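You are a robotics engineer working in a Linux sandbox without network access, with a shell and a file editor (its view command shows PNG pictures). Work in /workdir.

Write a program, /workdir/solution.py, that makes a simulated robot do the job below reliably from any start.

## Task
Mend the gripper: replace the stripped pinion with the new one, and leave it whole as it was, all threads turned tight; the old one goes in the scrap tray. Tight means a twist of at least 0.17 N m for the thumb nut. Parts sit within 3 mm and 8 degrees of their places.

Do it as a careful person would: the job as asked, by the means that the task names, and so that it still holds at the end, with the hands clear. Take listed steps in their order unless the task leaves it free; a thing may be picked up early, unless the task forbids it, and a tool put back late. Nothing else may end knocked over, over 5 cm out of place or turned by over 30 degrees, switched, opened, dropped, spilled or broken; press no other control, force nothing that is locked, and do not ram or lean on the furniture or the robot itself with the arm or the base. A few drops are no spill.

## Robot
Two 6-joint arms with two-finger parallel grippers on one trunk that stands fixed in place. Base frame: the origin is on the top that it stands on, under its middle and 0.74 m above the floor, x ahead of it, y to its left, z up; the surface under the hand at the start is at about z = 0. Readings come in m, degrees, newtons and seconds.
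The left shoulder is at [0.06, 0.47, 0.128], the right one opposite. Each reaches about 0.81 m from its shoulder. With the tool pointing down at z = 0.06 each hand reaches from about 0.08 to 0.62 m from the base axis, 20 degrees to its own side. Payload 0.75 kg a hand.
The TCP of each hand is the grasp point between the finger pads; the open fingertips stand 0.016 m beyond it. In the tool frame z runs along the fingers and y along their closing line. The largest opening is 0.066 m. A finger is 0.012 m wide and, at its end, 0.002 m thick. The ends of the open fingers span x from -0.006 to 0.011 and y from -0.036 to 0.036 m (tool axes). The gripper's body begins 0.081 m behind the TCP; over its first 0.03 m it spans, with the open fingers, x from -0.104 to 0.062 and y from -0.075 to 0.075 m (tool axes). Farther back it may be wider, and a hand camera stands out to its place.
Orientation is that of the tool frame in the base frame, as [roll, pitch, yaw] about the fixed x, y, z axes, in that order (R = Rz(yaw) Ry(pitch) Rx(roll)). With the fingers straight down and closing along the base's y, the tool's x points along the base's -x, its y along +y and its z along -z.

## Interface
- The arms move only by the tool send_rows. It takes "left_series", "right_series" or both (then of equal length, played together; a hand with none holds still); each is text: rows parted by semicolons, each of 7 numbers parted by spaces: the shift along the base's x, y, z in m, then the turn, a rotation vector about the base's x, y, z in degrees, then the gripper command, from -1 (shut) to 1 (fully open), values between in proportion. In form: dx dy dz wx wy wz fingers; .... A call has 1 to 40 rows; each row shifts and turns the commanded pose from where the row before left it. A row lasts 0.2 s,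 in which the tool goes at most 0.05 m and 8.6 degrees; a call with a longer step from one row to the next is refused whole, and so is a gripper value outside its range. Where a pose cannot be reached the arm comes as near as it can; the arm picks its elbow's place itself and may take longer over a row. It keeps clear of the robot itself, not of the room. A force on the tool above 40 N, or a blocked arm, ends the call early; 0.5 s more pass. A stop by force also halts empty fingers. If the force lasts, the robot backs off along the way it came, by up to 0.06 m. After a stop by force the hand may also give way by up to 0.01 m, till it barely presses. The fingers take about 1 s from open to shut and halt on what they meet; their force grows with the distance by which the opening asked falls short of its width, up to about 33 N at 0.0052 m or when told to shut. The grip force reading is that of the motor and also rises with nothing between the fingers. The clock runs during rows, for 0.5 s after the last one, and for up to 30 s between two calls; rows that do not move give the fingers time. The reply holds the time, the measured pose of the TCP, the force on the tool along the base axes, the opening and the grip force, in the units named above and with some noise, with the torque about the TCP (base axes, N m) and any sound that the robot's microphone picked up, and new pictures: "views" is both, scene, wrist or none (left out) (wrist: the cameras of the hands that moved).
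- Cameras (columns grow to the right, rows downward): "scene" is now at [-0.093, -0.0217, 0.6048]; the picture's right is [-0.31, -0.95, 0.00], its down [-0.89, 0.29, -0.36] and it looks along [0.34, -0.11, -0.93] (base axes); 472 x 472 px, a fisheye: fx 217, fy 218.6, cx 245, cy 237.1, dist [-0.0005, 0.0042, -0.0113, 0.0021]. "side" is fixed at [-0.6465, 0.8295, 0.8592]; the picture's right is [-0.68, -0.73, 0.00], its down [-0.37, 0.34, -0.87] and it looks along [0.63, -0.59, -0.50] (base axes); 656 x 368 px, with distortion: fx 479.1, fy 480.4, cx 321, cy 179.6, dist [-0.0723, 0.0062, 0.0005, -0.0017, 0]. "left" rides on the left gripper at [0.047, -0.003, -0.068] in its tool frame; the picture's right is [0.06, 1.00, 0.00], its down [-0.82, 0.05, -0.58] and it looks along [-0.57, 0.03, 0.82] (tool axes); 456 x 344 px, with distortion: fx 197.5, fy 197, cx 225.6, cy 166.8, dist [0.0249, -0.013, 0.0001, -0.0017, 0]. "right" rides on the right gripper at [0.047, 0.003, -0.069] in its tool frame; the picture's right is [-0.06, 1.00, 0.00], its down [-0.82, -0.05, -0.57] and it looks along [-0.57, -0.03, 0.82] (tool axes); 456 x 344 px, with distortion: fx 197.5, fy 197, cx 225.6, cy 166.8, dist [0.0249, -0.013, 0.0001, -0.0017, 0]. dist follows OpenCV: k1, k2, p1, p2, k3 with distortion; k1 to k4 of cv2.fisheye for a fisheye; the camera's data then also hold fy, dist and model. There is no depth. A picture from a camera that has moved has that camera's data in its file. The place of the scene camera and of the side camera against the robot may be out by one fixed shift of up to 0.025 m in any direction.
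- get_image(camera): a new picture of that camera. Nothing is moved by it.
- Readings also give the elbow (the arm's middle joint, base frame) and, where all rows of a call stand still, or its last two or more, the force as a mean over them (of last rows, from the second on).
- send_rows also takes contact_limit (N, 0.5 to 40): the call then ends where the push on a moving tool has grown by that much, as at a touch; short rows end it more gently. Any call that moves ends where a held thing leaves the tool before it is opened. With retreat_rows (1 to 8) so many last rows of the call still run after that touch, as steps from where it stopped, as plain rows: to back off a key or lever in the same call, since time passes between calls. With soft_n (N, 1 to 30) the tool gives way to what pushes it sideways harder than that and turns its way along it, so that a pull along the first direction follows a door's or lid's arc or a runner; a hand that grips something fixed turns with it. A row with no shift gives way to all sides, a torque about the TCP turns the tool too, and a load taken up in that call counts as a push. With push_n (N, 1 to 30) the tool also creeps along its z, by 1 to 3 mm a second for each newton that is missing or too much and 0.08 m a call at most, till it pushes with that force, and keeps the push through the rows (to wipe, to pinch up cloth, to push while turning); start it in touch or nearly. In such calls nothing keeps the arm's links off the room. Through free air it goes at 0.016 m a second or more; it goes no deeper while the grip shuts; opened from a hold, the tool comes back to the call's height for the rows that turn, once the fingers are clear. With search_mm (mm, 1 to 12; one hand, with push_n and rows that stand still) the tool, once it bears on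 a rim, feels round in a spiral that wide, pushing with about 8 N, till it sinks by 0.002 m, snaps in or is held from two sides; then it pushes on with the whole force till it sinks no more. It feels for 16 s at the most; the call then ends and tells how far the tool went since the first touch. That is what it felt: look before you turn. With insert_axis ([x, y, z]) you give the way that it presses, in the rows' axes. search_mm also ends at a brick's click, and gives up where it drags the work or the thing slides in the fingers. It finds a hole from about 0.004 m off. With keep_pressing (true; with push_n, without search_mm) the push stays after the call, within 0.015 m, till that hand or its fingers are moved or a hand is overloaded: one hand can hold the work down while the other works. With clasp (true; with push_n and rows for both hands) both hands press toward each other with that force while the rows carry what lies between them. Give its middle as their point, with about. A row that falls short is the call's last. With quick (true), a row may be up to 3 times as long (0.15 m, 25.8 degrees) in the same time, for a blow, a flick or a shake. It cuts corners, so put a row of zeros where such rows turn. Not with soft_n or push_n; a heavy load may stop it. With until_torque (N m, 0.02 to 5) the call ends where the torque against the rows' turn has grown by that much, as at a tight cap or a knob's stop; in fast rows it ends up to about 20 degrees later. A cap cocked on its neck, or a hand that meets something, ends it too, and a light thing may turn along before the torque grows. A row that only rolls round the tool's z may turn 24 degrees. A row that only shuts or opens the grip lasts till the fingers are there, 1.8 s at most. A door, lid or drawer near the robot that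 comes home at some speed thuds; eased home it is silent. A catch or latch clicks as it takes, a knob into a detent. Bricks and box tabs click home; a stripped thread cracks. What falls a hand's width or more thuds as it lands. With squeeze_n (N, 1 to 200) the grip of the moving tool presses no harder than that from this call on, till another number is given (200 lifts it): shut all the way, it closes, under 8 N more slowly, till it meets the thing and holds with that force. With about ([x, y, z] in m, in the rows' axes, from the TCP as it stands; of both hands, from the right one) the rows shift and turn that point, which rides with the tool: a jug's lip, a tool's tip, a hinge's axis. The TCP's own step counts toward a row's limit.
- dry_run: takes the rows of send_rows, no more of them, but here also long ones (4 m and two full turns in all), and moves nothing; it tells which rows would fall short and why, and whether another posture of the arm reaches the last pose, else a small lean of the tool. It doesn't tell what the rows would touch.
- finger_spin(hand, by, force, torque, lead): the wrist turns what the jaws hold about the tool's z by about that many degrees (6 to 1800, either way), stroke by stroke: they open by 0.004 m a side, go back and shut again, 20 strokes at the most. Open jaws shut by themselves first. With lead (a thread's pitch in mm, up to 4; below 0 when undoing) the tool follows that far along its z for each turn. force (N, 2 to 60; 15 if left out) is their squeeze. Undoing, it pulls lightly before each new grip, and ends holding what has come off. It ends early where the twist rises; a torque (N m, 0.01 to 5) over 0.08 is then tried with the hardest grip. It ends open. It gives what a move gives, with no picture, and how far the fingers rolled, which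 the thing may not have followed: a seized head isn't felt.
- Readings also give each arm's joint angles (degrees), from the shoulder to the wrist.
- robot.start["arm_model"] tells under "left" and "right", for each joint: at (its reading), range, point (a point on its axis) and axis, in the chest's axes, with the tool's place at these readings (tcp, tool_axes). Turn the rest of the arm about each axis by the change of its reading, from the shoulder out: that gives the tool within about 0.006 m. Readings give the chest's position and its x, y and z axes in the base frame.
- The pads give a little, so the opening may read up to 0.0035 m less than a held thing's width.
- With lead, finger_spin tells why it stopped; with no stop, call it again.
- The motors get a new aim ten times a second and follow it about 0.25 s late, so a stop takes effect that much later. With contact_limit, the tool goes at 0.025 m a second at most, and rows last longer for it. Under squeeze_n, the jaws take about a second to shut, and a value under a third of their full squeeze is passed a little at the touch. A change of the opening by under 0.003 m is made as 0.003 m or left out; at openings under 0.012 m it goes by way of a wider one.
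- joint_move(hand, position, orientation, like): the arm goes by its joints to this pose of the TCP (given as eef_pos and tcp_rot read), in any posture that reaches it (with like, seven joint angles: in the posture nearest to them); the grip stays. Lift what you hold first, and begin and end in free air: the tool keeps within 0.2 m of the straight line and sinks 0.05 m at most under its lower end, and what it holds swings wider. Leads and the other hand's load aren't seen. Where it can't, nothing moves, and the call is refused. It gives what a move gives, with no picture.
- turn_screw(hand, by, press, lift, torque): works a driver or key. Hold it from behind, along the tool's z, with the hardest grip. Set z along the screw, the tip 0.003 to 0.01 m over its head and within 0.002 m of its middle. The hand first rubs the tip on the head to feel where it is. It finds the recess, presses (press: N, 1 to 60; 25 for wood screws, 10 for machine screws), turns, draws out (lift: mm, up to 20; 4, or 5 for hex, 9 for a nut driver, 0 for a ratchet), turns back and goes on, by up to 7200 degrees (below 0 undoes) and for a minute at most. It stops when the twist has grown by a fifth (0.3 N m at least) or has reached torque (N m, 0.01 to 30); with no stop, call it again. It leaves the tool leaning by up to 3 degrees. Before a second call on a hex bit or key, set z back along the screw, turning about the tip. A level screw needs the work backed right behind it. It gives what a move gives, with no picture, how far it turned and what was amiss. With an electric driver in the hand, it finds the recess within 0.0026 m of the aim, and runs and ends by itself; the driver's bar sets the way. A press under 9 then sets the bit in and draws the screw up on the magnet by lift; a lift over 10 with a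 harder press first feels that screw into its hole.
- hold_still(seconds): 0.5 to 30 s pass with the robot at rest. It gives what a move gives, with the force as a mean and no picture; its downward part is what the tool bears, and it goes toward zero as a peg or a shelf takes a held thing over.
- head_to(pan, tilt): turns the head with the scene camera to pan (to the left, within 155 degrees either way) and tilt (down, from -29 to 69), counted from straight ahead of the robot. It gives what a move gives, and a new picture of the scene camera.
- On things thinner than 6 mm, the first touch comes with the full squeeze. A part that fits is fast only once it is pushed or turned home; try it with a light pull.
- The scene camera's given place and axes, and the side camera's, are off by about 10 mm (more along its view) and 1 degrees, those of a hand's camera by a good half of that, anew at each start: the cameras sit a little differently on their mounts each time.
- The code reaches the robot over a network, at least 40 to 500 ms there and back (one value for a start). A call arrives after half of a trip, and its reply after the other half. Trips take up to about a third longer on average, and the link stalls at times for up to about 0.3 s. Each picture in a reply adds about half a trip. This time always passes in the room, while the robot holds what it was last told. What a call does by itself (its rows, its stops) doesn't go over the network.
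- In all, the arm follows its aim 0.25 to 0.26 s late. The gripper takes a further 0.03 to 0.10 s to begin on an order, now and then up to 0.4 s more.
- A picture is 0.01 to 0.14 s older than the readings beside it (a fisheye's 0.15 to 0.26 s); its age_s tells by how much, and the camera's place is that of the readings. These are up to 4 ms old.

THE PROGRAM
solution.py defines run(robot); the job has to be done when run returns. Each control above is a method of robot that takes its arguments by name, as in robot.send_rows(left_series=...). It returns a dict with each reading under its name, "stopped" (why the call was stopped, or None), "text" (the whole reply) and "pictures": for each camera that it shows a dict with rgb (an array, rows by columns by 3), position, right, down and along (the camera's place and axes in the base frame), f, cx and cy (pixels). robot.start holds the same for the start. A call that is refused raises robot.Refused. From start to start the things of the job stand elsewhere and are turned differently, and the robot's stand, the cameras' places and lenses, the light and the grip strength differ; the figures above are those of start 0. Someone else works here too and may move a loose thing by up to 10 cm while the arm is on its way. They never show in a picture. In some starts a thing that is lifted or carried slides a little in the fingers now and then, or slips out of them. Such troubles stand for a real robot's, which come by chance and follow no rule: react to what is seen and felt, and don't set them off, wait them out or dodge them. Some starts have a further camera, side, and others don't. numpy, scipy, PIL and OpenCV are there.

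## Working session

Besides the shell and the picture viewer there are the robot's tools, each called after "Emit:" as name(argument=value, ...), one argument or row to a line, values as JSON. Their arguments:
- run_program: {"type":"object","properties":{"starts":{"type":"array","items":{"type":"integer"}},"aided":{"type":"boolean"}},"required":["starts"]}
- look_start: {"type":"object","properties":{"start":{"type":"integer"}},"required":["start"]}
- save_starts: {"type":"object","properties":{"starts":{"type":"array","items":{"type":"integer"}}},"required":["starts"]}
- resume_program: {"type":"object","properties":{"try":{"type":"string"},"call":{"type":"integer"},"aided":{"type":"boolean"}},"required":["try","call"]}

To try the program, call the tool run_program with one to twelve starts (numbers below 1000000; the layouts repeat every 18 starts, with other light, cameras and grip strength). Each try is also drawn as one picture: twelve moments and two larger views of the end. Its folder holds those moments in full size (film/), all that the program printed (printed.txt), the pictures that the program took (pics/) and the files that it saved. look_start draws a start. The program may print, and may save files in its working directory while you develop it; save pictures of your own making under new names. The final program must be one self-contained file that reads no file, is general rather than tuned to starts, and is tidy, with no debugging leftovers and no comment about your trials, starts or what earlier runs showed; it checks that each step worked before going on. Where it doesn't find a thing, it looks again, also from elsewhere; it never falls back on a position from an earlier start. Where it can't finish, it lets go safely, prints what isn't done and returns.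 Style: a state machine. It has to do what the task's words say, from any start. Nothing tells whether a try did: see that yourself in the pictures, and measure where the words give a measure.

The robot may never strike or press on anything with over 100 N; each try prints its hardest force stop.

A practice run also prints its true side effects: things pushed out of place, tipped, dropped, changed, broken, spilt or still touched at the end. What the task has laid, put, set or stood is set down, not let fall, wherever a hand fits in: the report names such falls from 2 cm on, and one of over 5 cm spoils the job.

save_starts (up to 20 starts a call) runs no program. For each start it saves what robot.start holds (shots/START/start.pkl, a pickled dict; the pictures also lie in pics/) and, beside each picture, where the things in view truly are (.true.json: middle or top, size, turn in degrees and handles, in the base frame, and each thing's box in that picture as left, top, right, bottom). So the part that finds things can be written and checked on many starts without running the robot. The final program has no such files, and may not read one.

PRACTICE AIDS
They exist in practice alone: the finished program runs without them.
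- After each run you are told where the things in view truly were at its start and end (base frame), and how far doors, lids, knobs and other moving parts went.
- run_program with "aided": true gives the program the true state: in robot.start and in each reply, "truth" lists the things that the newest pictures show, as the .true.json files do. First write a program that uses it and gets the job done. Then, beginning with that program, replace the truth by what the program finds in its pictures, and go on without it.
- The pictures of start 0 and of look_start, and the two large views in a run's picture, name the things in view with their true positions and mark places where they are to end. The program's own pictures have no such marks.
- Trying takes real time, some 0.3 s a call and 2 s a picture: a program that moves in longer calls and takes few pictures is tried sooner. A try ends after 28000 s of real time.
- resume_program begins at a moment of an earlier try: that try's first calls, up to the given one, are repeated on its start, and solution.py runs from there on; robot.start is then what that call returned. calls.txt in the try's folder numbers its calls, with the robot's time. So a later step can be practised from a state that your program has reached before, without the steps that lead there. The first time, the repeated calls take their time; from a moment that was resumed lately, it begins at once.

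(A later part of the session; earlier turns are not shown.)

```bash
cd /workdir; cat src/25_map.py src/30_hand.py
```

```text
# ---------------------------------------------------------------- the table from above

CELL = 2.5
CELLS = np.stack(np.meshgrid(np.arange(-100, 650, CELL), np.arange(-560, 560, CELL), indexing="ij"), axis=-1)


def blur(image, millimetres):
    return cv2.GaussianBlur(image.astype(np.float32), (0, 0), millimetres / CELL)


def disc(millimetres):
    return cv2.getStructuringElement(cv2.MORPH_ELLIPSE, (int(millimetres / CELL) | 1,) * 2)


class Chart:
    """A picture, laid flat on a level plane; screens (shape, pose in the camera's frame, margin) are left out."""

    def __init__(self, view, camera, height=0.0, screens=()):
        points = apply(inv(camera), np.c_[CELLS.reshape(-1, 2), np.full(CELLS.size // 2, height)])
        pixels = view.project(points).reshape(CELLS.shape)
        self.tone = np.log(view.colours(pixels) + 8)
        ahead = points[:, 2] > (0.2 if view.fisheye else 0.55) * np.linalg.norm(points, axis=1)
        self.seen = view.inside(pixels) & ahead.reshape(CELLS.shape[:2])
        coarse = self.seen[::3, ::3].copy()
        points = points.reshape(*CELLS.shape[:2], 3)[::3, ::3]
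        for screen, where, margin in screens:
            coarse[coarse] = ~screen.hides(where, points[coarse], margin)
        self.seen &= np.kron(coarse, np.ones((3, 3), bool))[:self.seen.shape[0], :self.seen.shape[1]]
        table = self.seen & (abs(CELLS - (200, 0)) < (260, 420)).all(axis=2) & (np.ptp(self.tone, axis=2) < 0.4)
        self.grey = np.median(self.tone[table], axis=0) if table.any() else np.full(3, 5.0)
        self.tone -= self.grey

    def blobs(self, tint, width, count=6):
        """Patches of a tint, narrower than width, the clearest first: (strength, middle, direction in degrees)."""
        level = blur(np.maximum(self.tone @ np.array(tint, float), -0.3), 2.0)
        ground = cv2.erode(np.where(self.seen, level, np.float32(9)), disc(width))
        ground = cv2.dilate(np.where(self.seen, ground, np.float32(-9)), disc(width))
        excess = np.where(self.seen, level - ground, 0)
        strength, found = blur(excess, width / 6), []
        for _ in range(count):
            peak = np.unravel_index(strength.argmax(), strength.shape)
            if strength[peak] < 0.04:
                break
            labels = cv2.connectedComponents((blur(excess, width / 12) > 0.55 * strength[peak]).astype(np.uint8))[1]
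            distance = np.linalg.norm(CELLS - CELLS[peak], axis=2)
            patch = (labels == labels[peak]) & (distance < 1.5 * width)
            if labels[peak] and patch.sum() > 3:
                length = np.linalg.eigh(np.cov(CELLS[patch].T))[1][:, 1]
                found.append((strength[peak], CELLS[patch].mean(axis=0), np.degrees(np.arctan2(*length[::-1]))))
                strength[patch] = 0
            strength[distance < 0.55 * width] = 0
        return found

    def rectangle(self, tint, size):
        """Where a rectangle of that size covers most of the tint: the share of it that has the tint, and its pose."""
        dark = self.tone.mean(axis=2) < -0.7
        votes = self.seen * np.where(self.tone @ np.array(tint, float) > 0.4, 1, np.where(dark, 0, -1))
        offsets = np.stack(np.meshgrid(*[CELL * np.arange(-38, 39)] * 2, indexing="ij"), axis=-1)
        best = 0.0, None
        for yaw in range(0, 180, 5):
            cover = blur((abs(offsets @ rot(yaw * Z)[:2, :2]) < np.array(size) / 2).all(axis=2), 4.0)
            shares = cv2.filter2D(votes.astype(np.float32), -1, cover / cover.sum())
            if shares.max() > best[0]:
                best = shares.max(), pose((*CELLS[np.unravel_index(shares.argmax(), shares.shape)], 0), rot(yaw * Z))
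        return best

    def free_room(self):
        """For each cell, how far the bare table extends round it."""
        tone = blur(self.tone, 3.0)
        slope = np.sqrt(sum(np.sum(part ** 2, axis=2) for part in np.gradient(tone, axis=(0, 1))))
        bare = self.seen & (slope < 0.045) & (np.ptp(tone, axis=2) < 0.2) & (tone.mean(axis=2) > -0.75)
        specks = cv2.morphologyEx((~bare).astype(np.uint8), cv2.MORPH_OPEN, np.ones((2, 2), np.uint8))
        return CELL * cv2.distanceTransform(np.pad(1 - specks, 1), cv2.DIST_L2, 5)[1:-1, 1:-1]


# ---------------------------------------------------------------- one arm

DOWN = rot(180 * Y)                                     # fingers down, closing along y, camera on the near side
JOINTS = [0, 1, 3, 4, 5, 6]                             # the third joint in the readings doesn't turn
PLAY = np.array([0.13, 0.15, 0.42, 0.2, 0.2, 0.2])      # degrees by which each joint trails its aim, for its friction
SAG = np.array([0, 0, -0.38, 0, 0, 0])                  # and for the weight that it bears
PLAY_PER_MM = np.array([0, 0.002, 0, 0, 0, 0])          # the shoulder's share of both grows with the arm's reach
SAG_PER_MM = np.array([0, -0.0028, 0, 0, 0, 0])
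MOST_BIAS = np.array([0.4, 0.6, 0.5, 3.0, 3.0, 0.5])    # how much more may be learnt from the misses
RUN_UP = np.array([0.35, -0.8, -0.7, 0.9, 0.9, 0.8])    # back-off that frees every joint and lifts the tool
WRIST_BACK = 200.0                                      # from the TCP to the wrist
WRIST_REACH = 597.0                                     # from the shoulder to the wrist, elbow still bent
NEAREST = 170.0                                         # from the shoulder's upright axis to the TCP
ROLL = 166.0                                            # how far the wrist may roll either way


class Trouble(Exception):
    """A step didn't work out."""


def between(a, b, share):
    return pose(a[:3, 3] + share * (b[:3, 3] - a[:3, 3]), rot(share * turn_of(b @ inv(a))) @ a[:3, :3])


def difference(a, b):
    """Shift and turn from pose a to pose b."""
    return np.r_[b[:3, 3] - a[:3, 3], turn_of(b @ inv(a))]


def shifted(matrix, shift):
    return pose(matrix[:3, 3] + shift, matrix[:3, :3])


class Hand:
    """An arm with its gripper and camera. Poses are true ones: the readings, corrected by what the camera saw."""

    def __init__(self, robot, side):
        self.robot, self.side = robot, side
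        model, chest = robot.start["arm_model"][side], np.array(robot.start["chest position"])
        self.home = np.array(model["at"])[JOINTS]
        self.limits = np.array([*np.array(model["range"])[JOINTS[:5]], (-720, 720)])
        self.pivots = 1000 * (np.array(model["point"])[JOINTS] + chest)
        self.axes = unit(np.array(model["axis"])[JOINTS])
        self.home_pose = pose(1000 * (model["tcp"] + chest),
                              Rotation.from_matrix(np.array(model["tool_axes"]).T).as_matrix())
        self.shoulder = self.pivots[1]
        self.roll_sense = np.sign(self.axes[5] @ self.home_pose[:3, 2])
        self.error = np.eye(4)      # shift and turn from the reading to the true pose
        self.lead = np.zeros(6)     # how far each joint's aim lies ahead of the joint, for its friction
        self.bias = np.zeros(6)     # and how much farther, as learnt from the last moves
        self.grip = 1.0
        self.take(robot.start)
        self.aim = self.reading     # the pose that the arm was last told
        self.mount = inv(self.reading) @ View(self.picture()).given

    def take(self, reply):
        self.reply = reply
        self.stopped = reply["stopped"]
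        self.gap = 1000 * reply[self.side + "_finger_gap"]
        self.reading = pose(1000 * np.array(reply[self.side + "_eef_pos"]),
                            Rotation.from_euler("xyz", reply[self.side + "_tcp_rot"], degrees=True).as_matrix())
        self.joints = self.solve(self.reading, np.array(reply[self.side + "_joint angles"])[JOINTS])

    @property
    def tool(self):
        return pose(self.reading[:3, 3] + self.error[:3, 3], self.error[:3, :3] @ self.reading[:3, :3])

    @property
    def camera(self):
        return self.tool @ self.mount

    def as_read(self, target):
        return pose(target[:3, 3] - self.error[:3, 3], self.error[:3, :3].T @ target[:3, :3])

    def correct(self, true_tool):
        change = difference(self.reading, true_tool)
        self.error = pose(change[:3], rot(change[3:]))

    def forward(self, joints):
        """The tool's pose at these joint angles, and its Jacobian."""
        chain, axes, pivots = np.eye(4), [], []
        for turn, axis, pivot in zip(rot(self.axes * (joints - self.home)[:, None]), self.axes, self.pivots):
            axes.append(chain[:3, :3] @ axis)
            pivots.append(apply(chain, pivot))
            chain = chain @ pose(pivot - turn @ pivot, turn)
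        tool, axes = chain @ self.home_pose, np.array(axes)
        return tool, np.vstack([np.radians(np.cross(axes, tool[:3, 3] - pivots)).T, axes.T])

    def solve(self, target, joints):
        for _ in range(12):
            tool, jacobian = self.forward(joints)
            miss = difference(tool, target)
            if abs(miss).max() < 0.01:
                break
            step = np.linalg.solve(jacobian.T @ jacobian + 1e-4 * np.eye(6), jacobian.T @ miss)
            joints = np.clip(joints + step / max(1.0, abs(step).max() / 15), *self.limits.T)
        return joints

    def stretch(self, target):
        """By how much the wrist would lie beyond the arm's reach."""
        return np.linalg.norm(apply(self.as_read(target), -WRIST_BACK * Z) - self.shoulder) - WRIST_REACH

    def leaned(self, target):
        """The pose, leaning back towards the shoulder as far as the reach demands."""
        axis = unit(np.cross(target[:3, 3] - self.shoulder, Z))
        for angle in range(0, 46, 2):
            leaning = pose(target[:3, 3], rot(angle * axis) @ target[:3, :3])
            if self.stretch(leaning) < 0:
                break
        return leaning

    def path_to(self, target, pace):
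        """Joint angles along the straight way to the pose; the wrist rolls the way that its range allows."""
        begin = self.tool
        twist = np.degrees(np.arctan2(*(inv(begin) @ target)[1::-1, 0]))
        untwisted = target @ pose(axes=rot(-twist * Z))
        roll = self.solve(self.as_read(self.leaned(untwisted)), self.joints)[5] + self.roll_sense * twist
        twist -= self.roll_sense * 360 * np.round(roll / 360)
        change = difference(begin, untwisted)
        turn = np.hypot(np.linalg.norm(change[3:]), twist)
        count = 2 + int(max(np.linalg.norm(change[:3]) / pace, turn / max(6, pace / 4)))
        path, joints = [], self.joints
        for share in np.arange(1, count + 1) / count:
            on_way = between(begin, untwisted, share) @ pose(axes=rot(share * twist * Z))
            joints = self.solve(self.as_read(self.leaned(on_way)), joints)
            path.append(joints)

    def reaches(self, target):
        if self.stretch(target) > 0 or np.linalg.norm((target[:3, 3] - self.shoulder)[:2]) < NEAREST:
            return False
        goal = self.path_to(target, 200)[-1]
        return abs(goal[5]) < ROLL and abs(difference(self.forward(goal)[0], self.as_read(target))).max() < 0.5

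    def reach(self, joints):
        """How far out from the shoulder the TCP is."""
        return np.linalg.norm((self.forward(joints)[0][:3, 3] - self.shoulder)[:2])

    @property
    def slack(self):
        """How far the tool may lag behind in free air."""
        return max(4.0, self.reach(self.joints) / 65)

    def aim_for(self, joints):
        """The pose that the arm must be told in order to stand at these joint angles."""
        return self.forward(joints + SAG + SAG_PER_MM * self.reach(joints) + self.lead + self.bias)[0]

    def heed(self, reply, aim):
        self.take(reply)
        self.aim = aim
        if self.stopped:
            self.aim, self.lead, self.bias = self.reading, np.zeros(6), np.zeros(6)
            raise Trouble(f"the {self.side} arm was stopped: {self.stopped}")

    def sync(self):
        """Tell the arm outright to stay where it is, so that no error in its aim builds up over the rows."""
        self.lead = np.zeros(6)
        aim = self.aim_for(self.joints)
        angles = Rotation.from_matrix(aim[:3, :3]).as_euler("xyz", degrees=True)
        with contextlib.suppress(self.robot.Refused):
            self.heed(self.robot.joint_move(hand=self.side, position=(aim[:3, 3] / 1000).tolist(),
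                                            orientation=angles.tolist(),
                                            like=self.reply[self.side + "_joint angles"]), aim)

    def send(self, steps):
        """Rows of shifts (mm) and turns."""
        text = "; ".join(" ".join(f"{v:.6f}" for v in (*(step[:3] / 1000), *step[3:], self.grip)) for step in steps)
        aim = self.aim
        for step in steps:
            aim = pose(aim[:3, 3] + step[:3], rot(step[3:]) @ aim[:3, :3])
        self.heed(self.robot.send_rows(**{self.side + "_series": text}), aim)
        if "out of reach" in self.reply["text"]:
            self.aim = self.reading
            self.sync()

    def follow(self, path, free=True, start=None):
        """Go through these joint angles with the aims leading by the joints' play.

        In free air the lead is let go at the end, lest the arm creep on, and half the miss is kept for the next move.
        """
        steps, joints, aim = [], self.joints if start is None else start, self.aim
        for index, then in enumerate([*path, path[-1], path[-1], path[-1]]):
            play = PLAY + PLAY_PER_MM * self.reach(then)
            self.lead = np.clip(self.lead + 10 * (then - joints), -play, play)
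            if free and index == len(path) + 2:
                self.lead = 0.2 * self.lead
            joints, before, aim = then, aim, self.aim_for(then)
            step = difference(before, aim)
            count = 1 + int(max(np.linalg.norm(step[:3]) / 48, np.linalg.norm(step[3:]) / 8.4))
            steps += [step / count] * count
        for batch in np.array_split(steps, 1 + (len(steps) - 1) // 40):
            self.send(batch)
        if free:
            self.bias = np.clip(self.bias + 0.5 * (path[-1] - self.joints), -MOST_BIAS, MOST_BIAS)

    def move(self, target, pace=22.0):
        """Go straight to the pose through free air, by pace mm a row."""
        legs = 1 + int(np.linalg.norm(difference(self.tool, target)[:3]) / 130)
        for leg in np.array_split(self.path_to(target, pace), legs):
            self.follow(leg)

    def feel(self, rise, step=3.0):
        """Raise or lower the tool by small steps, unless something holds it back; tells how far it got."""
        begin, joints = self.tool, self.joints
        count, gone = int(np.ceil(abs(rise) / step)), 0.0
        for share in np.arange(1, count + 1) / count:
            before, joints = joints, self.solve(self.as_read(shifted(begin, share * rise * Z)), joints)
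            self.follow([(before + joints) / 2, joints], free=False, start=before)
            gone = np.sign(rise) * (self.tool[2, 3] - begin[2, 3])
            if share * abs(rise) - gone > self.slack + step - 3:
                break
        return gone

    def pull(self, rise):
        """Draw the tool up; tells whether it came."""
        return self.feel(rise, 6.0) > rise - self.slack - 3

    def ease(self):
        """Stop pressing and twisting."""
        self.lead = np.zeros(6)
        self.follow([self.joints], free=False)

    def settle(self, target, within=0.7, point=TIP * Z, tries=8):
        """Bring a point of the tool exactly to its place, by short run-ups from the same side."""
        for attempt in range(tries):
            miss = apply(target, point) - apply(self.tool, point)
            errors = np.hypot(*miss[:2]) / within, abs(miss[2]) / max(2 * within, 1.6)
            if max(*errors, np.linalg.norm(turn_of(target @ inv(self.tool))) / 1.2) < 1 + 0.1 * attempt:
                return
            goal = self.solve(self.as_read(target), self.joints)
            sway = self.forward(goal)[1][:3]
            back = RUN_UP * (1, 1, 1, -np.sign(sway[:, 0] @ sway[:, 3]), 1, 1)
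            self.follow([goal + share * back for share in (1, 1, 0.8, 0.6, 0.4, 0.2, 0)])

    def roll(self, angle, pace=15.0):
        """Turn the wrist alone, anticlockwise as seen from above, and keep whatever else the arm was told."""
        before = self.lead[5]
        self.lead[5] = -np.sign(angle) * self.roll_sense * PLAY[5]
        turn = (self.roll_sense * (self.lead[5] - before) - angle) * self.aim[:3, 2]
        count = 1 + int(abs(angle) / pace)
        self.send([np.r_[0, 0, 0, turn / count]] * count + [np.zeros(6)] * 4)

    def twist(self):
        """The torque against a clockwise roll, with the wrist's own friction."""
        return -np.array(self.reply[self.side + "_wrist_torque"]) @ self.reading[:3, 2]

    def open_to(self, gap):
        self.grip = float(np.clip(gap / 33 - 1, -1, 1))
        self.send([np.zeros(6)] * 3)

    def shut(self):
        self.grip = -1.0
        self.send([np.zeros(6)] * 4)

    def picture(self):
        return self.robot.get_image(camera=self.side)["pictures"][self.side]

    def look(self):
        return View(self.picture())

    def screens(self):
        return [(fingers_bulk(self.gap), inv(self.mount), 1.0)]

    def find_mount(self, view):
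        """Learn from a picture of the open fingers where the camera sits; tells whether they were seen."""
        fingers = fingers_shape(self.gap)
        keep = np.flatnonzero(view.inside(view.project(fingers.contour(inv(self.mount))[0]), 10))[::2]

        def contrast(shift):
            _, pixels, normals = outline(view, fingers, inv(shifted(self.mount, shift)), keep)
            step = np.linalg.norm(view.colours(pixels + 1.8 * normals) - view.colours(pixels - 1.8 * normals), axis=1)
            return np.mean(np.minimum(step, 50) * view.inside(pixels))

        best = max(((x, y, z) for x in np.arange(-12, 15, 1.5) for y in np.arange(-12, 13, 1.5)
                    for z in np.arange(-14, 15, 2.0)), key=contrast)
        fit = fit_shape(view, fingers, inv(self.mount), np.eye(4), (0.4, 0.4, 0.4, 6, 6, 6),
                        start=inv(shifted(self.mount, best)))
        if fit.support > 0.75:
            self.mount = inv(fit.pose)
        return fit.support > 0.75
```

```bash
cd /workdir; cat src/40_bench.py src/50_eyes.py
```

```text
# ---------------------------------------------------------------- what stands where

DARK, WHITE, BLUE = (-0.33, -0.33, -0.33), (0.4, 0.35, 0.25), (-1, 0, 1)
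RED, YELLOW = (1, -1, 0), (0.6, 0.4, -1)
TRAY_SIZE, TRAY_FLOOR = (130.0, 100.0), 4.0
FAR, WIDE = 440.0, 410.0        # how far ahead and to either side the hands work
LEAN = 40.0                     # how far a hand may lean next to the table
YAWS = np.arange(-180, 180, 10)


class Part:
    """A part of the gripper: how it looks, how it is held, how it goes on its pin, and where it is."""

    def __init__(self, name, shape, size, tint, seat, pin_top, neck, tips, waist,
                 ahead=2.0, spins=24, steepest=180, proof=0.7):
        self.name, self.shape, self.size, self.tint = name, shape, np.array(size, float), tint
        self.seat, self.pin_top = pose(seat), pin_top
        self.neck, self.tips = neck, tips   # width and fingertip height of the grip from above
        self.waist = waist                  # height of its widest band, by which it is taken when it has tipped over
        self.ahead = ahead                  # where it lies along the tool's x
        self.spins = spins                  # in how many evenly spaced directions it may go on
        self.steepest = steepest            # beyond this tilt it looks no different
        self.proof = proof                  # the share of its edges that a search must find
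        self.round = size[0] == size[1]
        self.where = "seat"                 # or "loose", "hand", "tray", "lost"
        self.rise = 0.0                     # how far above its seat it sits on the pin
        self.pose = None                    # where it was last seen loose
        self.hold = None                    # its pose in the tool's frame
        self.width = neck                   # across the faces that the fingers take

    @property
    def middle(self):
        return apply(self.pose, self.size[2] / 2 * Z)

    @property
    def opening(self):
        return self.width + 14

    @property
    def on_pin(self):
        return shifted(self.seat, self.rise * Z)

    def lowest(self, where):
        return apply(where, self.shape.rows[:, :3])[:, 2].min()

    def resting(self, place, axes):
        """Its pose when it is turned so, with its middle over the place and its lowest point at that height."""
        where = pose(place, axes) @ pose(-self.size[2] / 2 * Z)
        return shifted(where, (place[2] - self.lowest(where)) * Z)

    def grip(self, yaw, lean=0.0):
        """The tool's pose on the part, in the part's frame."""
        height = self.waist if abs(lean) > LEAN else self.tips + 4 + 6 * abs(np.sin(np.radians(lean)))
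        return pose(height * Z, rot(yaw * Z) @ rot(lean * Y) @ DOWN) @ pose((-self.ahead, 0, 4 - TIP))

    def grips(self, where, leans):
        """Tool poses that take it as it lies, with the fingertips clear of the ground, and what speaks against each."""
        yaws = YAWS + np.degrees(np.arctan2(where[2, 1], where[2, 0])) if self.round else (0, 180)
        ground, tips = self.lowest(where) + 0.9, np.vstack(finger_corners(self.opening)[::2])
        for yaw, lean in itertools.product(yaws, leans):
            tool = where @ self.grip(yaw, lean)
            raised = max(ground - apply(tool, tips)[:, 2].min(), 0)
            if tilt(tool, -Z) < LEAN + 5 and raised < 6:
                roll = np.degrees(np.arcsin(abs(tool[2, 1])))
                yield shifted(tool, raised * Z), 12 * bool(lean) + 0.4 * abs(lean) + 0.2 * roll + 0.8 * raised


def tilt(matrix, axis=Z):
    """By how many degrees the pose's z leans from the axis."""
    return np.degrees(np.arccos(np.clip(matrix[:3, 2] @ axis, -1, 1)))


def heading(matrix):
    return np.degrees(np.arctan2(matrix[1, 0], matrix[0, 0]))


def block(where, x0, x1, y0, y1, z0, z1):
    low, high = np.array([(x0, y0, z0), (x1, y1, z1)], float)
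    return inv(where @ pose((low + high) / 2)), (high - low) / 2


def box_distance(points, half):
    """The least distance of the points from a box about the origin; below zero inside it."""
    beyond = abs(points) - half
    return (np.linalg.norm(np.maximum(beyond, 0), axis=1) + np.minimum(beyond.max(axis=1), 0)).min()


class Bench:
    """The table and the things on it."""

    def __init__(self):
        nut, pinion = nut_shape(), pinion_shape()
        self.nuts = [Part(name, nut, (25, 25, 20), DARK, (x, 0, PLATE_TOP), STUD_TOP, 25, 6, 14.7, ahead=0.7)
                     for name, x in (("far thumb nut", STUD_X), ("near thumb nut", -STUD_X))]
        self.plate = Part("bridge plate", plate_shape(), (98, 39.8, 8), BLUE, (0, 0, 106), STUD_TOP, 39.8, 1, 4,
                          ahead=3.0, spins=1, steepest=30)
        self.bush = Part("bush", bush_shape(), (20, 20, 11.4), YELLOW, (0, 0, 94), SHAFT_TOP, 20, 1.5, 5.7, steepest=90)
        self.old, self.new = (Part(name, pinion, (32, 32, 20), tint, (0, 0, DECK), SHAFT_TOP, 17.9, 10, 4,
                                   spins=TEETH, proof=proof)
                              for name, tint, proof in (("stripped pinion", YELLOW, 0.4), ("new pinion", WHITE, 0.55)))
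        self.new.where = "lost"
        self.parts = [*self.nuts, self.plate, self.bush, self.old, self.new]
        self.bare_fixture = fixture_shape()
        self.fixture = self.leaflet = self.tray = None

    def assembly(self, without=None):
        """The fixture with the parts that are on it."""
        shape = Shape().add(self.bare_fixture)
        for part in self.parts:
            if part.where == "seat" and part is not without:
                shape.add(part.shape, part.on_pin)
        return shape

    def place_of(self, part):
        return self.fixture @ part.on_pin if part.where == "seat" else part.pose

    @staticmethod
    def beneath(part, other):
        """Whether the part is one that the other rests on when both are in their seats."""
        return other is not None and part.where == "seat" and part.seat[2, 3] < other.seat[2, 3] \
            and other.where in ("seat", "hand")

    def blocks(self, without=None):
        """Boxes round all that the hand must keep off."""
        blocks = [block(pose(axes=rot(-13 * Y)), -24, 24, -24, 24, 0, 700), block(np.eye(4), -48, 48, -48, 48, 0, 45),
                  block(self.fixture, -46, 46, -85, 85, 0, DECK), block(self.fixture, -64, 64, -74, 74, 0, 8)]
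        for side in (1, -1):
            half = self.fixture @ pose(axes=rot((90 - 90 * side) * Z))
            blocks += [block(half, *box) for box in ((-16, 16, 54, 81, DECK, 90), (-10, 10, 57, 81, 90, 122),
                                                     (-10, 10, 57, 75, 122, JAW_TOP), (29, 43, -6, 6, DECK, 106),
                                                     (33, 39, -3, 3, 106, STUD_TOP))]
            if without is not None and without.where == "loose":
                blocks.append(block(half, -24, -13, -28, 80, DECK, 81))
            blocks.append(block(pose((60, 470 * side, 0)), -200, 105, -105, 105, 0, 130))
            if self.tray is not None:
                half = self.tray @ pose(axes=rot((90 - 90 * side) * Z))
                blocks += [block(half, 59, 68, -53, 53, 0, 33), block(half, -68, 68, 44, 53, 0, 33)]
        if self.leaflet is not None:
            blocks.append(block(self.leaflet @ pose(axes=rot(LEAFLET_LEAN * Y)), -8, 200, -222, 222, 0, 315))
        for part in self.parts:
            if part is not without and part.where in ("seat", "loose", "tray") and not self.beneath(part, without):
                x, y = part.size[:2] / 2 * (0.85 if part.round else 1)
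                where = self.place_of(part)
                blocks.append(block(where, -x, x, -y, y, 0, part.size[2]))
        return blocks

    def crowding(self, tools, gap, without=None):
        """For each pose of the tool, a cost that grows as the hand nears things; infinite where it can't be."""
        blocks, costs = self.blocks(without), np.zeros(len(tools))
        for points, wanted in ((skin(finger_corners(gap), 4.0), 10.0), (BODY, 24.0)):
            middle = points.mean(axis=0)
            extent = np.linalg.norm(points - middle, axis=1).max()
            for index, tool in enumerate(tools):
                gaps = [apply(tool, points)[:, 2].min() if points is BODY else wanted]
                for inward, half in blocks:
                    if box_distance(apply(inward @ tool, [middle]), half) < extent + wanted:
                        gaps.append(box_distance(apply(inward @ tool, points), half))
                gaps = np.array(gaps)
                costs[index] += np.inf if gaps.min() < -2.5 else 30 * np.sum(np.maximum(1 - gaps / wanted, 0) ** 2)
        return costs


# ---------------------------------------------------------------- seeing

class Eyes:
    """Keeps the bench's picture of things, and the hands' poses, in line with what the cameras show."""

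    def __init__(self, robot, bench):
        self.robot, self.bench = robot, bench
        self.scene = None                   # the newest picture of the head's camera
        self.scene_shift = np.zeros(3)      # by how much that camera's given place is out

    def overview(self, pan=0):
        self.scene = View(self.robot.head_to(pan=pan, tilt=69)["pictures"]["scene"])

    def look_round(self, find):
        """Take overviews in several directions till the finder sees its thing; tells whether it did."""
        for pan in (0, 25, -25):
            self.overview(pan)
            if find():
                return True
        return False

    def scene_chart(self, height=0.0):
        camera = shifted(self.scene.given, self.scene_shift)
        return Chart(self.scene, camera, height, self.fixture_screen(camera, 6))

    def fixture_screen(self, camera, margin):
        if self.bench.fixture is None:
            return []
        return [(self.bench.assembly(), inv(camera) @ self.bench.fixture, margin)]

    def find_fixture(self):
        """Find the fixture in the overview by its blue plate; tells whether it was seen."""
        shape, seen_from, fits = self.bench.assembly(), inv(self.scene.given), []
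        for _, place, direction in self.scene_chart(PLATE_TOP).blobs(BLUE, 60, 4):
            guess = seen_from @ pose((*place, 0), rot(((direction + 90) % 180 - 90) * Z))
            fits.append(fit_shape(self.scene, shape, guess, seen_from @ pose((*place, 90)), (1, 1, 6, 20, 20, 20),
                                  reaches=(4, 3, 2, 1.5)))
        best = max(fits, key=lambda fit: fit.support, default=None)
        if best is None or best.support < 0.38:
            return False
        found = self.scene.given @ best.pose
        middle = apply(found, 90 * Z)
        self.bench.fixture = pose((*middle[:2], 0), rot(heading(found) * Z))
        self.scene_shift = (90 - middle[2]) * Z
        return True

    def find_tray(self, hand=None, view=None):
        """Find the scrap tray by its colour, in the overview or in a hand's picture; tells whether it was seen."""
        chart = self.hand_chart(hand, view, 24) if hand else self.scene_chart(20)
        share, where = chart.rectangle(RED, TRAY_SIZE)
        if share > 0.35:
            self.bench.tray = where
        return share > 0.35

    def find_leaflet(self):
        """Find the leaflet in the overview by its white margin; tells whether it was seen."""
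        view, camera = self.scene, shifted(self.scene.given, self.scene_shift)
        places = np.mgrid[180:520:10, -260:261:10, :1].reshape(3, -1).T
        rim, guesses = leaflet_shape(step=30).rows, []
        inward = unit(np.cross(rim[:, 3:6], rot(LEAFLET_LEAN * Y) @ X))
        for yaw in range(-30, 31, 4):
            lines = [(rim[:, :3] + inset * inward) @ rot(-yaw * Z) + places[:, None] for inset in (6, -14)]
            pixels = [view.project(apply(inv(camera), line.reshape(-1, 3))).reshape(len(places), -1, 2) for line in lines]
            inner, outer = (np.log(view.colours(spots).mean(axis=2) + 8) for spots in pixels)
            contrast = (np.clip(inner - outer, -0.2, 0.2) * (outer > np.log(45))).mean(axis=1)
            guesses.append((contrast.max(), inv(camera) @ pose(places[contrast.argmax()], rot(yaw * Z))))
        guesses.sort(key=lambda pair: -pair[0])
        best = max((fit_shape(view, leaflet_shape(), guess, guess, (1, 1, 4, 15, 15, 6), self.fixture_screen(camera, 3),
                              (6, 4, 3, 2, 1.5)) for _, guess in guesses[:3]), key=lambda fit: fit.support)
        if best.support > 0.6:
            ray, facing = camera[:3, :3] @ best.pose[:3, 3], rot(heading(camera @ best.pose) * Z)
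            self.bench.leaflet = pose(camera[:3, 3] - ray * camera[2, 3] / ray[2], facing)
        return best.support > 0.6

    def bare_table(self, chart):
        """Leave out of the chart what the leaflet covers and what lies beyond the hands' ground."""
        if self.bench.leaflet is not None:
            x, y = np.moveaxis((CELLS - self.bench.leaflet[:2, 3]) @ self.bench.leaflet[:2, :2], -1, 0)
            chart.seen &= (x < -6) | (abs(y) > LEAFLET_WIDTH / 2 + 12 + 0.4 * x)
        chart.seen &= (CELLS[..., 0] > -30) & (CELLS[..., 0] < FAR) & (abs(CELLS[..., 1]) < WIDE)
        return chart

    def hints(self, part):
        """Places in the overview that look like the part."""
        chart = self.bare_table(self.scene_chart(part.size[2] / 2))
        return [place for strength, place, _ in chart.blobs(part.tint, part.size[1] + 14, 5)
                if strength > 0.06 and not self.taken(place, part)]

    def taken(self, place, part):
        return any(other is not part and other.where in ("loose", "tray")
                   and np.linalg.norm(other.middle[:2] - place) < 14 for other in self.bench.parts)

    def hand_screens(self, hand):
        held = [(part.shape, inv(hand.mount) @ part.hold, 2.0) for part in self.bench.parts if part.where == "hand"]
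        return hand.screens() + held

    def hand_chart(self, hand, view, height):
        return Chart(view, hand.camera, height, self.hand_screens(hand) + self.fixture_screen(hand.camera, 2.5))

    def track(self, hand, view, far_off=False):
        """Correct the hand's pose by how its camera sees the fixture; tells whether it was seen."""
        shape, screens = self.bench.assembly(), self.hand_screens(hand)
        guess, best = inv(hand.camera) @ self.bench.fixture, Fit(None)

        def tried(near, start, reaches):
            fit = fit_shape(view, shape, near, inv(hand.mount), [3] * 3 + [12] * 3, screens, reaches, start)
            return max(best, fit, key=lambda fit: fit.support * (fit.count > 120))

        trials = [((0, 0, 0), 8), ((0, 0, 0), 24)]
        if far_off:
            trials += [(shift, 24) for radius in (30, 55) for shift in circle(0, 0, 0, radius, radius // 5)]
        for shift, reach in trials:
            moved = guess @ pose(shift)
            best = tried(moved, slide_shape(view, shape, moved, screens, reach), (8, 6, 4, 3, 2, 1.5)[2 * (reach == 8):])
            for _ in range(3 * (0.3 < best.support < 0.7)):     # the racks' teeth also match a pitch or two further on
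                before = best
                for side in (-1, 1):
                    best = tried(moved, before.pose @ pose(side * RACK_PITCH * Y), (4, 3, 2, 1.5))
                if best.support < before.support + 0.02:
                    break
            if best.support > 0.52:
                break
        if best.support > 0.38:
            hand.correct(self.bench.fixture @ inv(best.pose) @ inv(hand.mount))
        return best.support > 0.38

    def anchor(self, hand):
        """Let the hand's own readings say where the fixture stands, rather than the head's camera."""
        shift = -hand.error[:3, 3] * (1, 1, 0)
        hand.error = shifted(hand.error, shift)
        self.bench.fixture = shifted(self.bench.fixture, shift)
        self.scene_shift = self.scene_shift + shift

    @staticmethod
    def match(hand, view, part, guess, sigma, screens, slide=0, reaches=(5, 3, 2, 1.5, 1.5)):
        """Fit a part near its guessed pose; gives the fit and the pose that it means."""
        seen_from = inv(hand.camera)
        frame = seen_from @ pose(apply(guess, part.size[2] / 2 * Z))
        start = slide_shape(view, part.shape, seen_from @ guess, screens, slide) if slide else None
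        fit = fit_shape(view, part.shape, seen_from @ guess, frame, sigma, screens, reaches, start)
        return fit, hand.camera @ fit.pose

    def see_again(self, hand, view, part, slide=12):
        """Look for a loose part close to where it was; tells whether it is there."""
        screens = self.hand_screens(hand) + self.fixture_screen(hand.camera, 1.5)
        fit, found = self.match(hand, view, part, part.pose, (3, 3, 8, 12, 12, 4), screens, slide)
        seen = fit.support > 0.75 * part.proof and fit.count > 40
        if seen:
            part.pose = found
        return seen

    def spot(self, hand, view, part):
        """Look for a loose part anywhere in the picture, however it lies; tells whether it is there."""
        screens = self.hand_screens(hand) + self.fixture_screen(hand.camera, 1.5)
        sigma, fits = (8, 8, 10, 12, 12, 3), []
        for place, direction in self.patches(hand, view, part):
            rough = [self.match(hand, view, part, guess, sigma, screens, 6, (4, 2))
                     for guess in self.ways_to_lie(part, place, direction)]
            for _, guess in sorted(rough, key=lambda pair: -pair[0].support * (pair[0].count > 30))[:6]:
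                fits += [self.match(hand, view, part, guess @ pose(axes=rot(spin * Z)), sigma, screens)
                         for spin in ((0, 9, -9) if part.spins == TEETH else (0,))]
        fit, found = max(fits, key=lambda pair: pair[0].support * (pair[0].count > 50), default=(Fit(None), None))
        seen = fit.support > part.proof and fit.count > 50
        if seen:
            part.pose, part.where = found, "loose"
        return seen

    def patches(self, hand, view, part):
        """Patches of the part's colour, on the table or on the fixture: the point of the ground and the direction."""
        on_fixture = abs((CELLS - self.bench.fixture[:2, 3]) @ self.bench.fixture[:2, :2])
        for ground, extent in ((0, (np.inf, np.inf)), (DECK + 2, (48, 86)), (PLATE_TOP, (52, 34))):
            chart = self.bare_table(self.hand_chart(hand, view, ground + part.size[2] / 2))
            chart.seen &= (on_fixture < extent).all(axis=2)
            for _, place, direction in chart.blobs(part.tint, part.size[1] + 14, 4):
                if np.linalg.norm(place - hand.camera[:2, 3]) < 260 and not self.taken(place, part):
                    yield (*place, ground), direction

    @staticmethod
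    def ways_to_lie(part, place, direction):
        if not part.round and part.pose is not None:
            direction += 180 * round((heading(part.pose) - direction) / 180)
        for angle in range(0, part.steepest + 1, 30):
            for lean in circle(0, 0, 0, angle, 1 + round(11 * np.sin(np.radians(angle)))):
                yield part.resting(place, rot(lean) @ rot(direction * Z))

    def see_on_pin(self, hand, view, part, anywhere=False):
        """Measure how high a part sits on its pin; tells whether it is there."""
        screens = self.hand_screens(hand) + [(self.bench.assembly(part), inv(hand.camera) @ self.bench.fixture, -0.3)]
        rises = np.arange(0, part.pin_top - part.seat[2, 3], 2.5) if anywhere else part.rise + np.array((0, -2.5, 2.5))
        fits = [self.match(hand, view, part, shifted(self.bench.fixture @ part.seat, rise * Z),
                           (1, 1, 3, 0.3, 0.3, 3), screens) for rise in rises]
        fit, found = max(fits, key=lambda pair: pair[0].support)
        if fit.support > 0.4:
            part.rise = found[2, 3] - part.seat[2, 3]
        return fit.support > 0.4

    def see_hold(self, hand, view, part):
        """Measure how a part lies between the fingers; tells whether it was seen there."""
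        seen_from, screens = inv(hand.mount), hand.screens()
        frame = seen_from @ pose(apply(part.hold, part.size[2] / 2 * Z))
        guess, spin = seen_from @ part.hold, 6 if part.round else 1
        fits = [fit_shape(view, part.shape, guess, frame, (0.7, 3, spin, 2.5, 0.5, 2.5), screens, (3, 2, 1.5, 1.5))]
        if fits[0].support < 0.6:
            fits.append(fit_shape(view, part.shape, guess, frame, (1, 10, spin, 6, 0.7, 6), screens,
                                  start=slide_shape(view, part.shape, guess, screens, 16)))
        best = max(fits, key=lambda fit: fit.support)
        if best.support > 0.4:
            part.hold = hand.mount @ best.pose
        return best.support > 0.4
```

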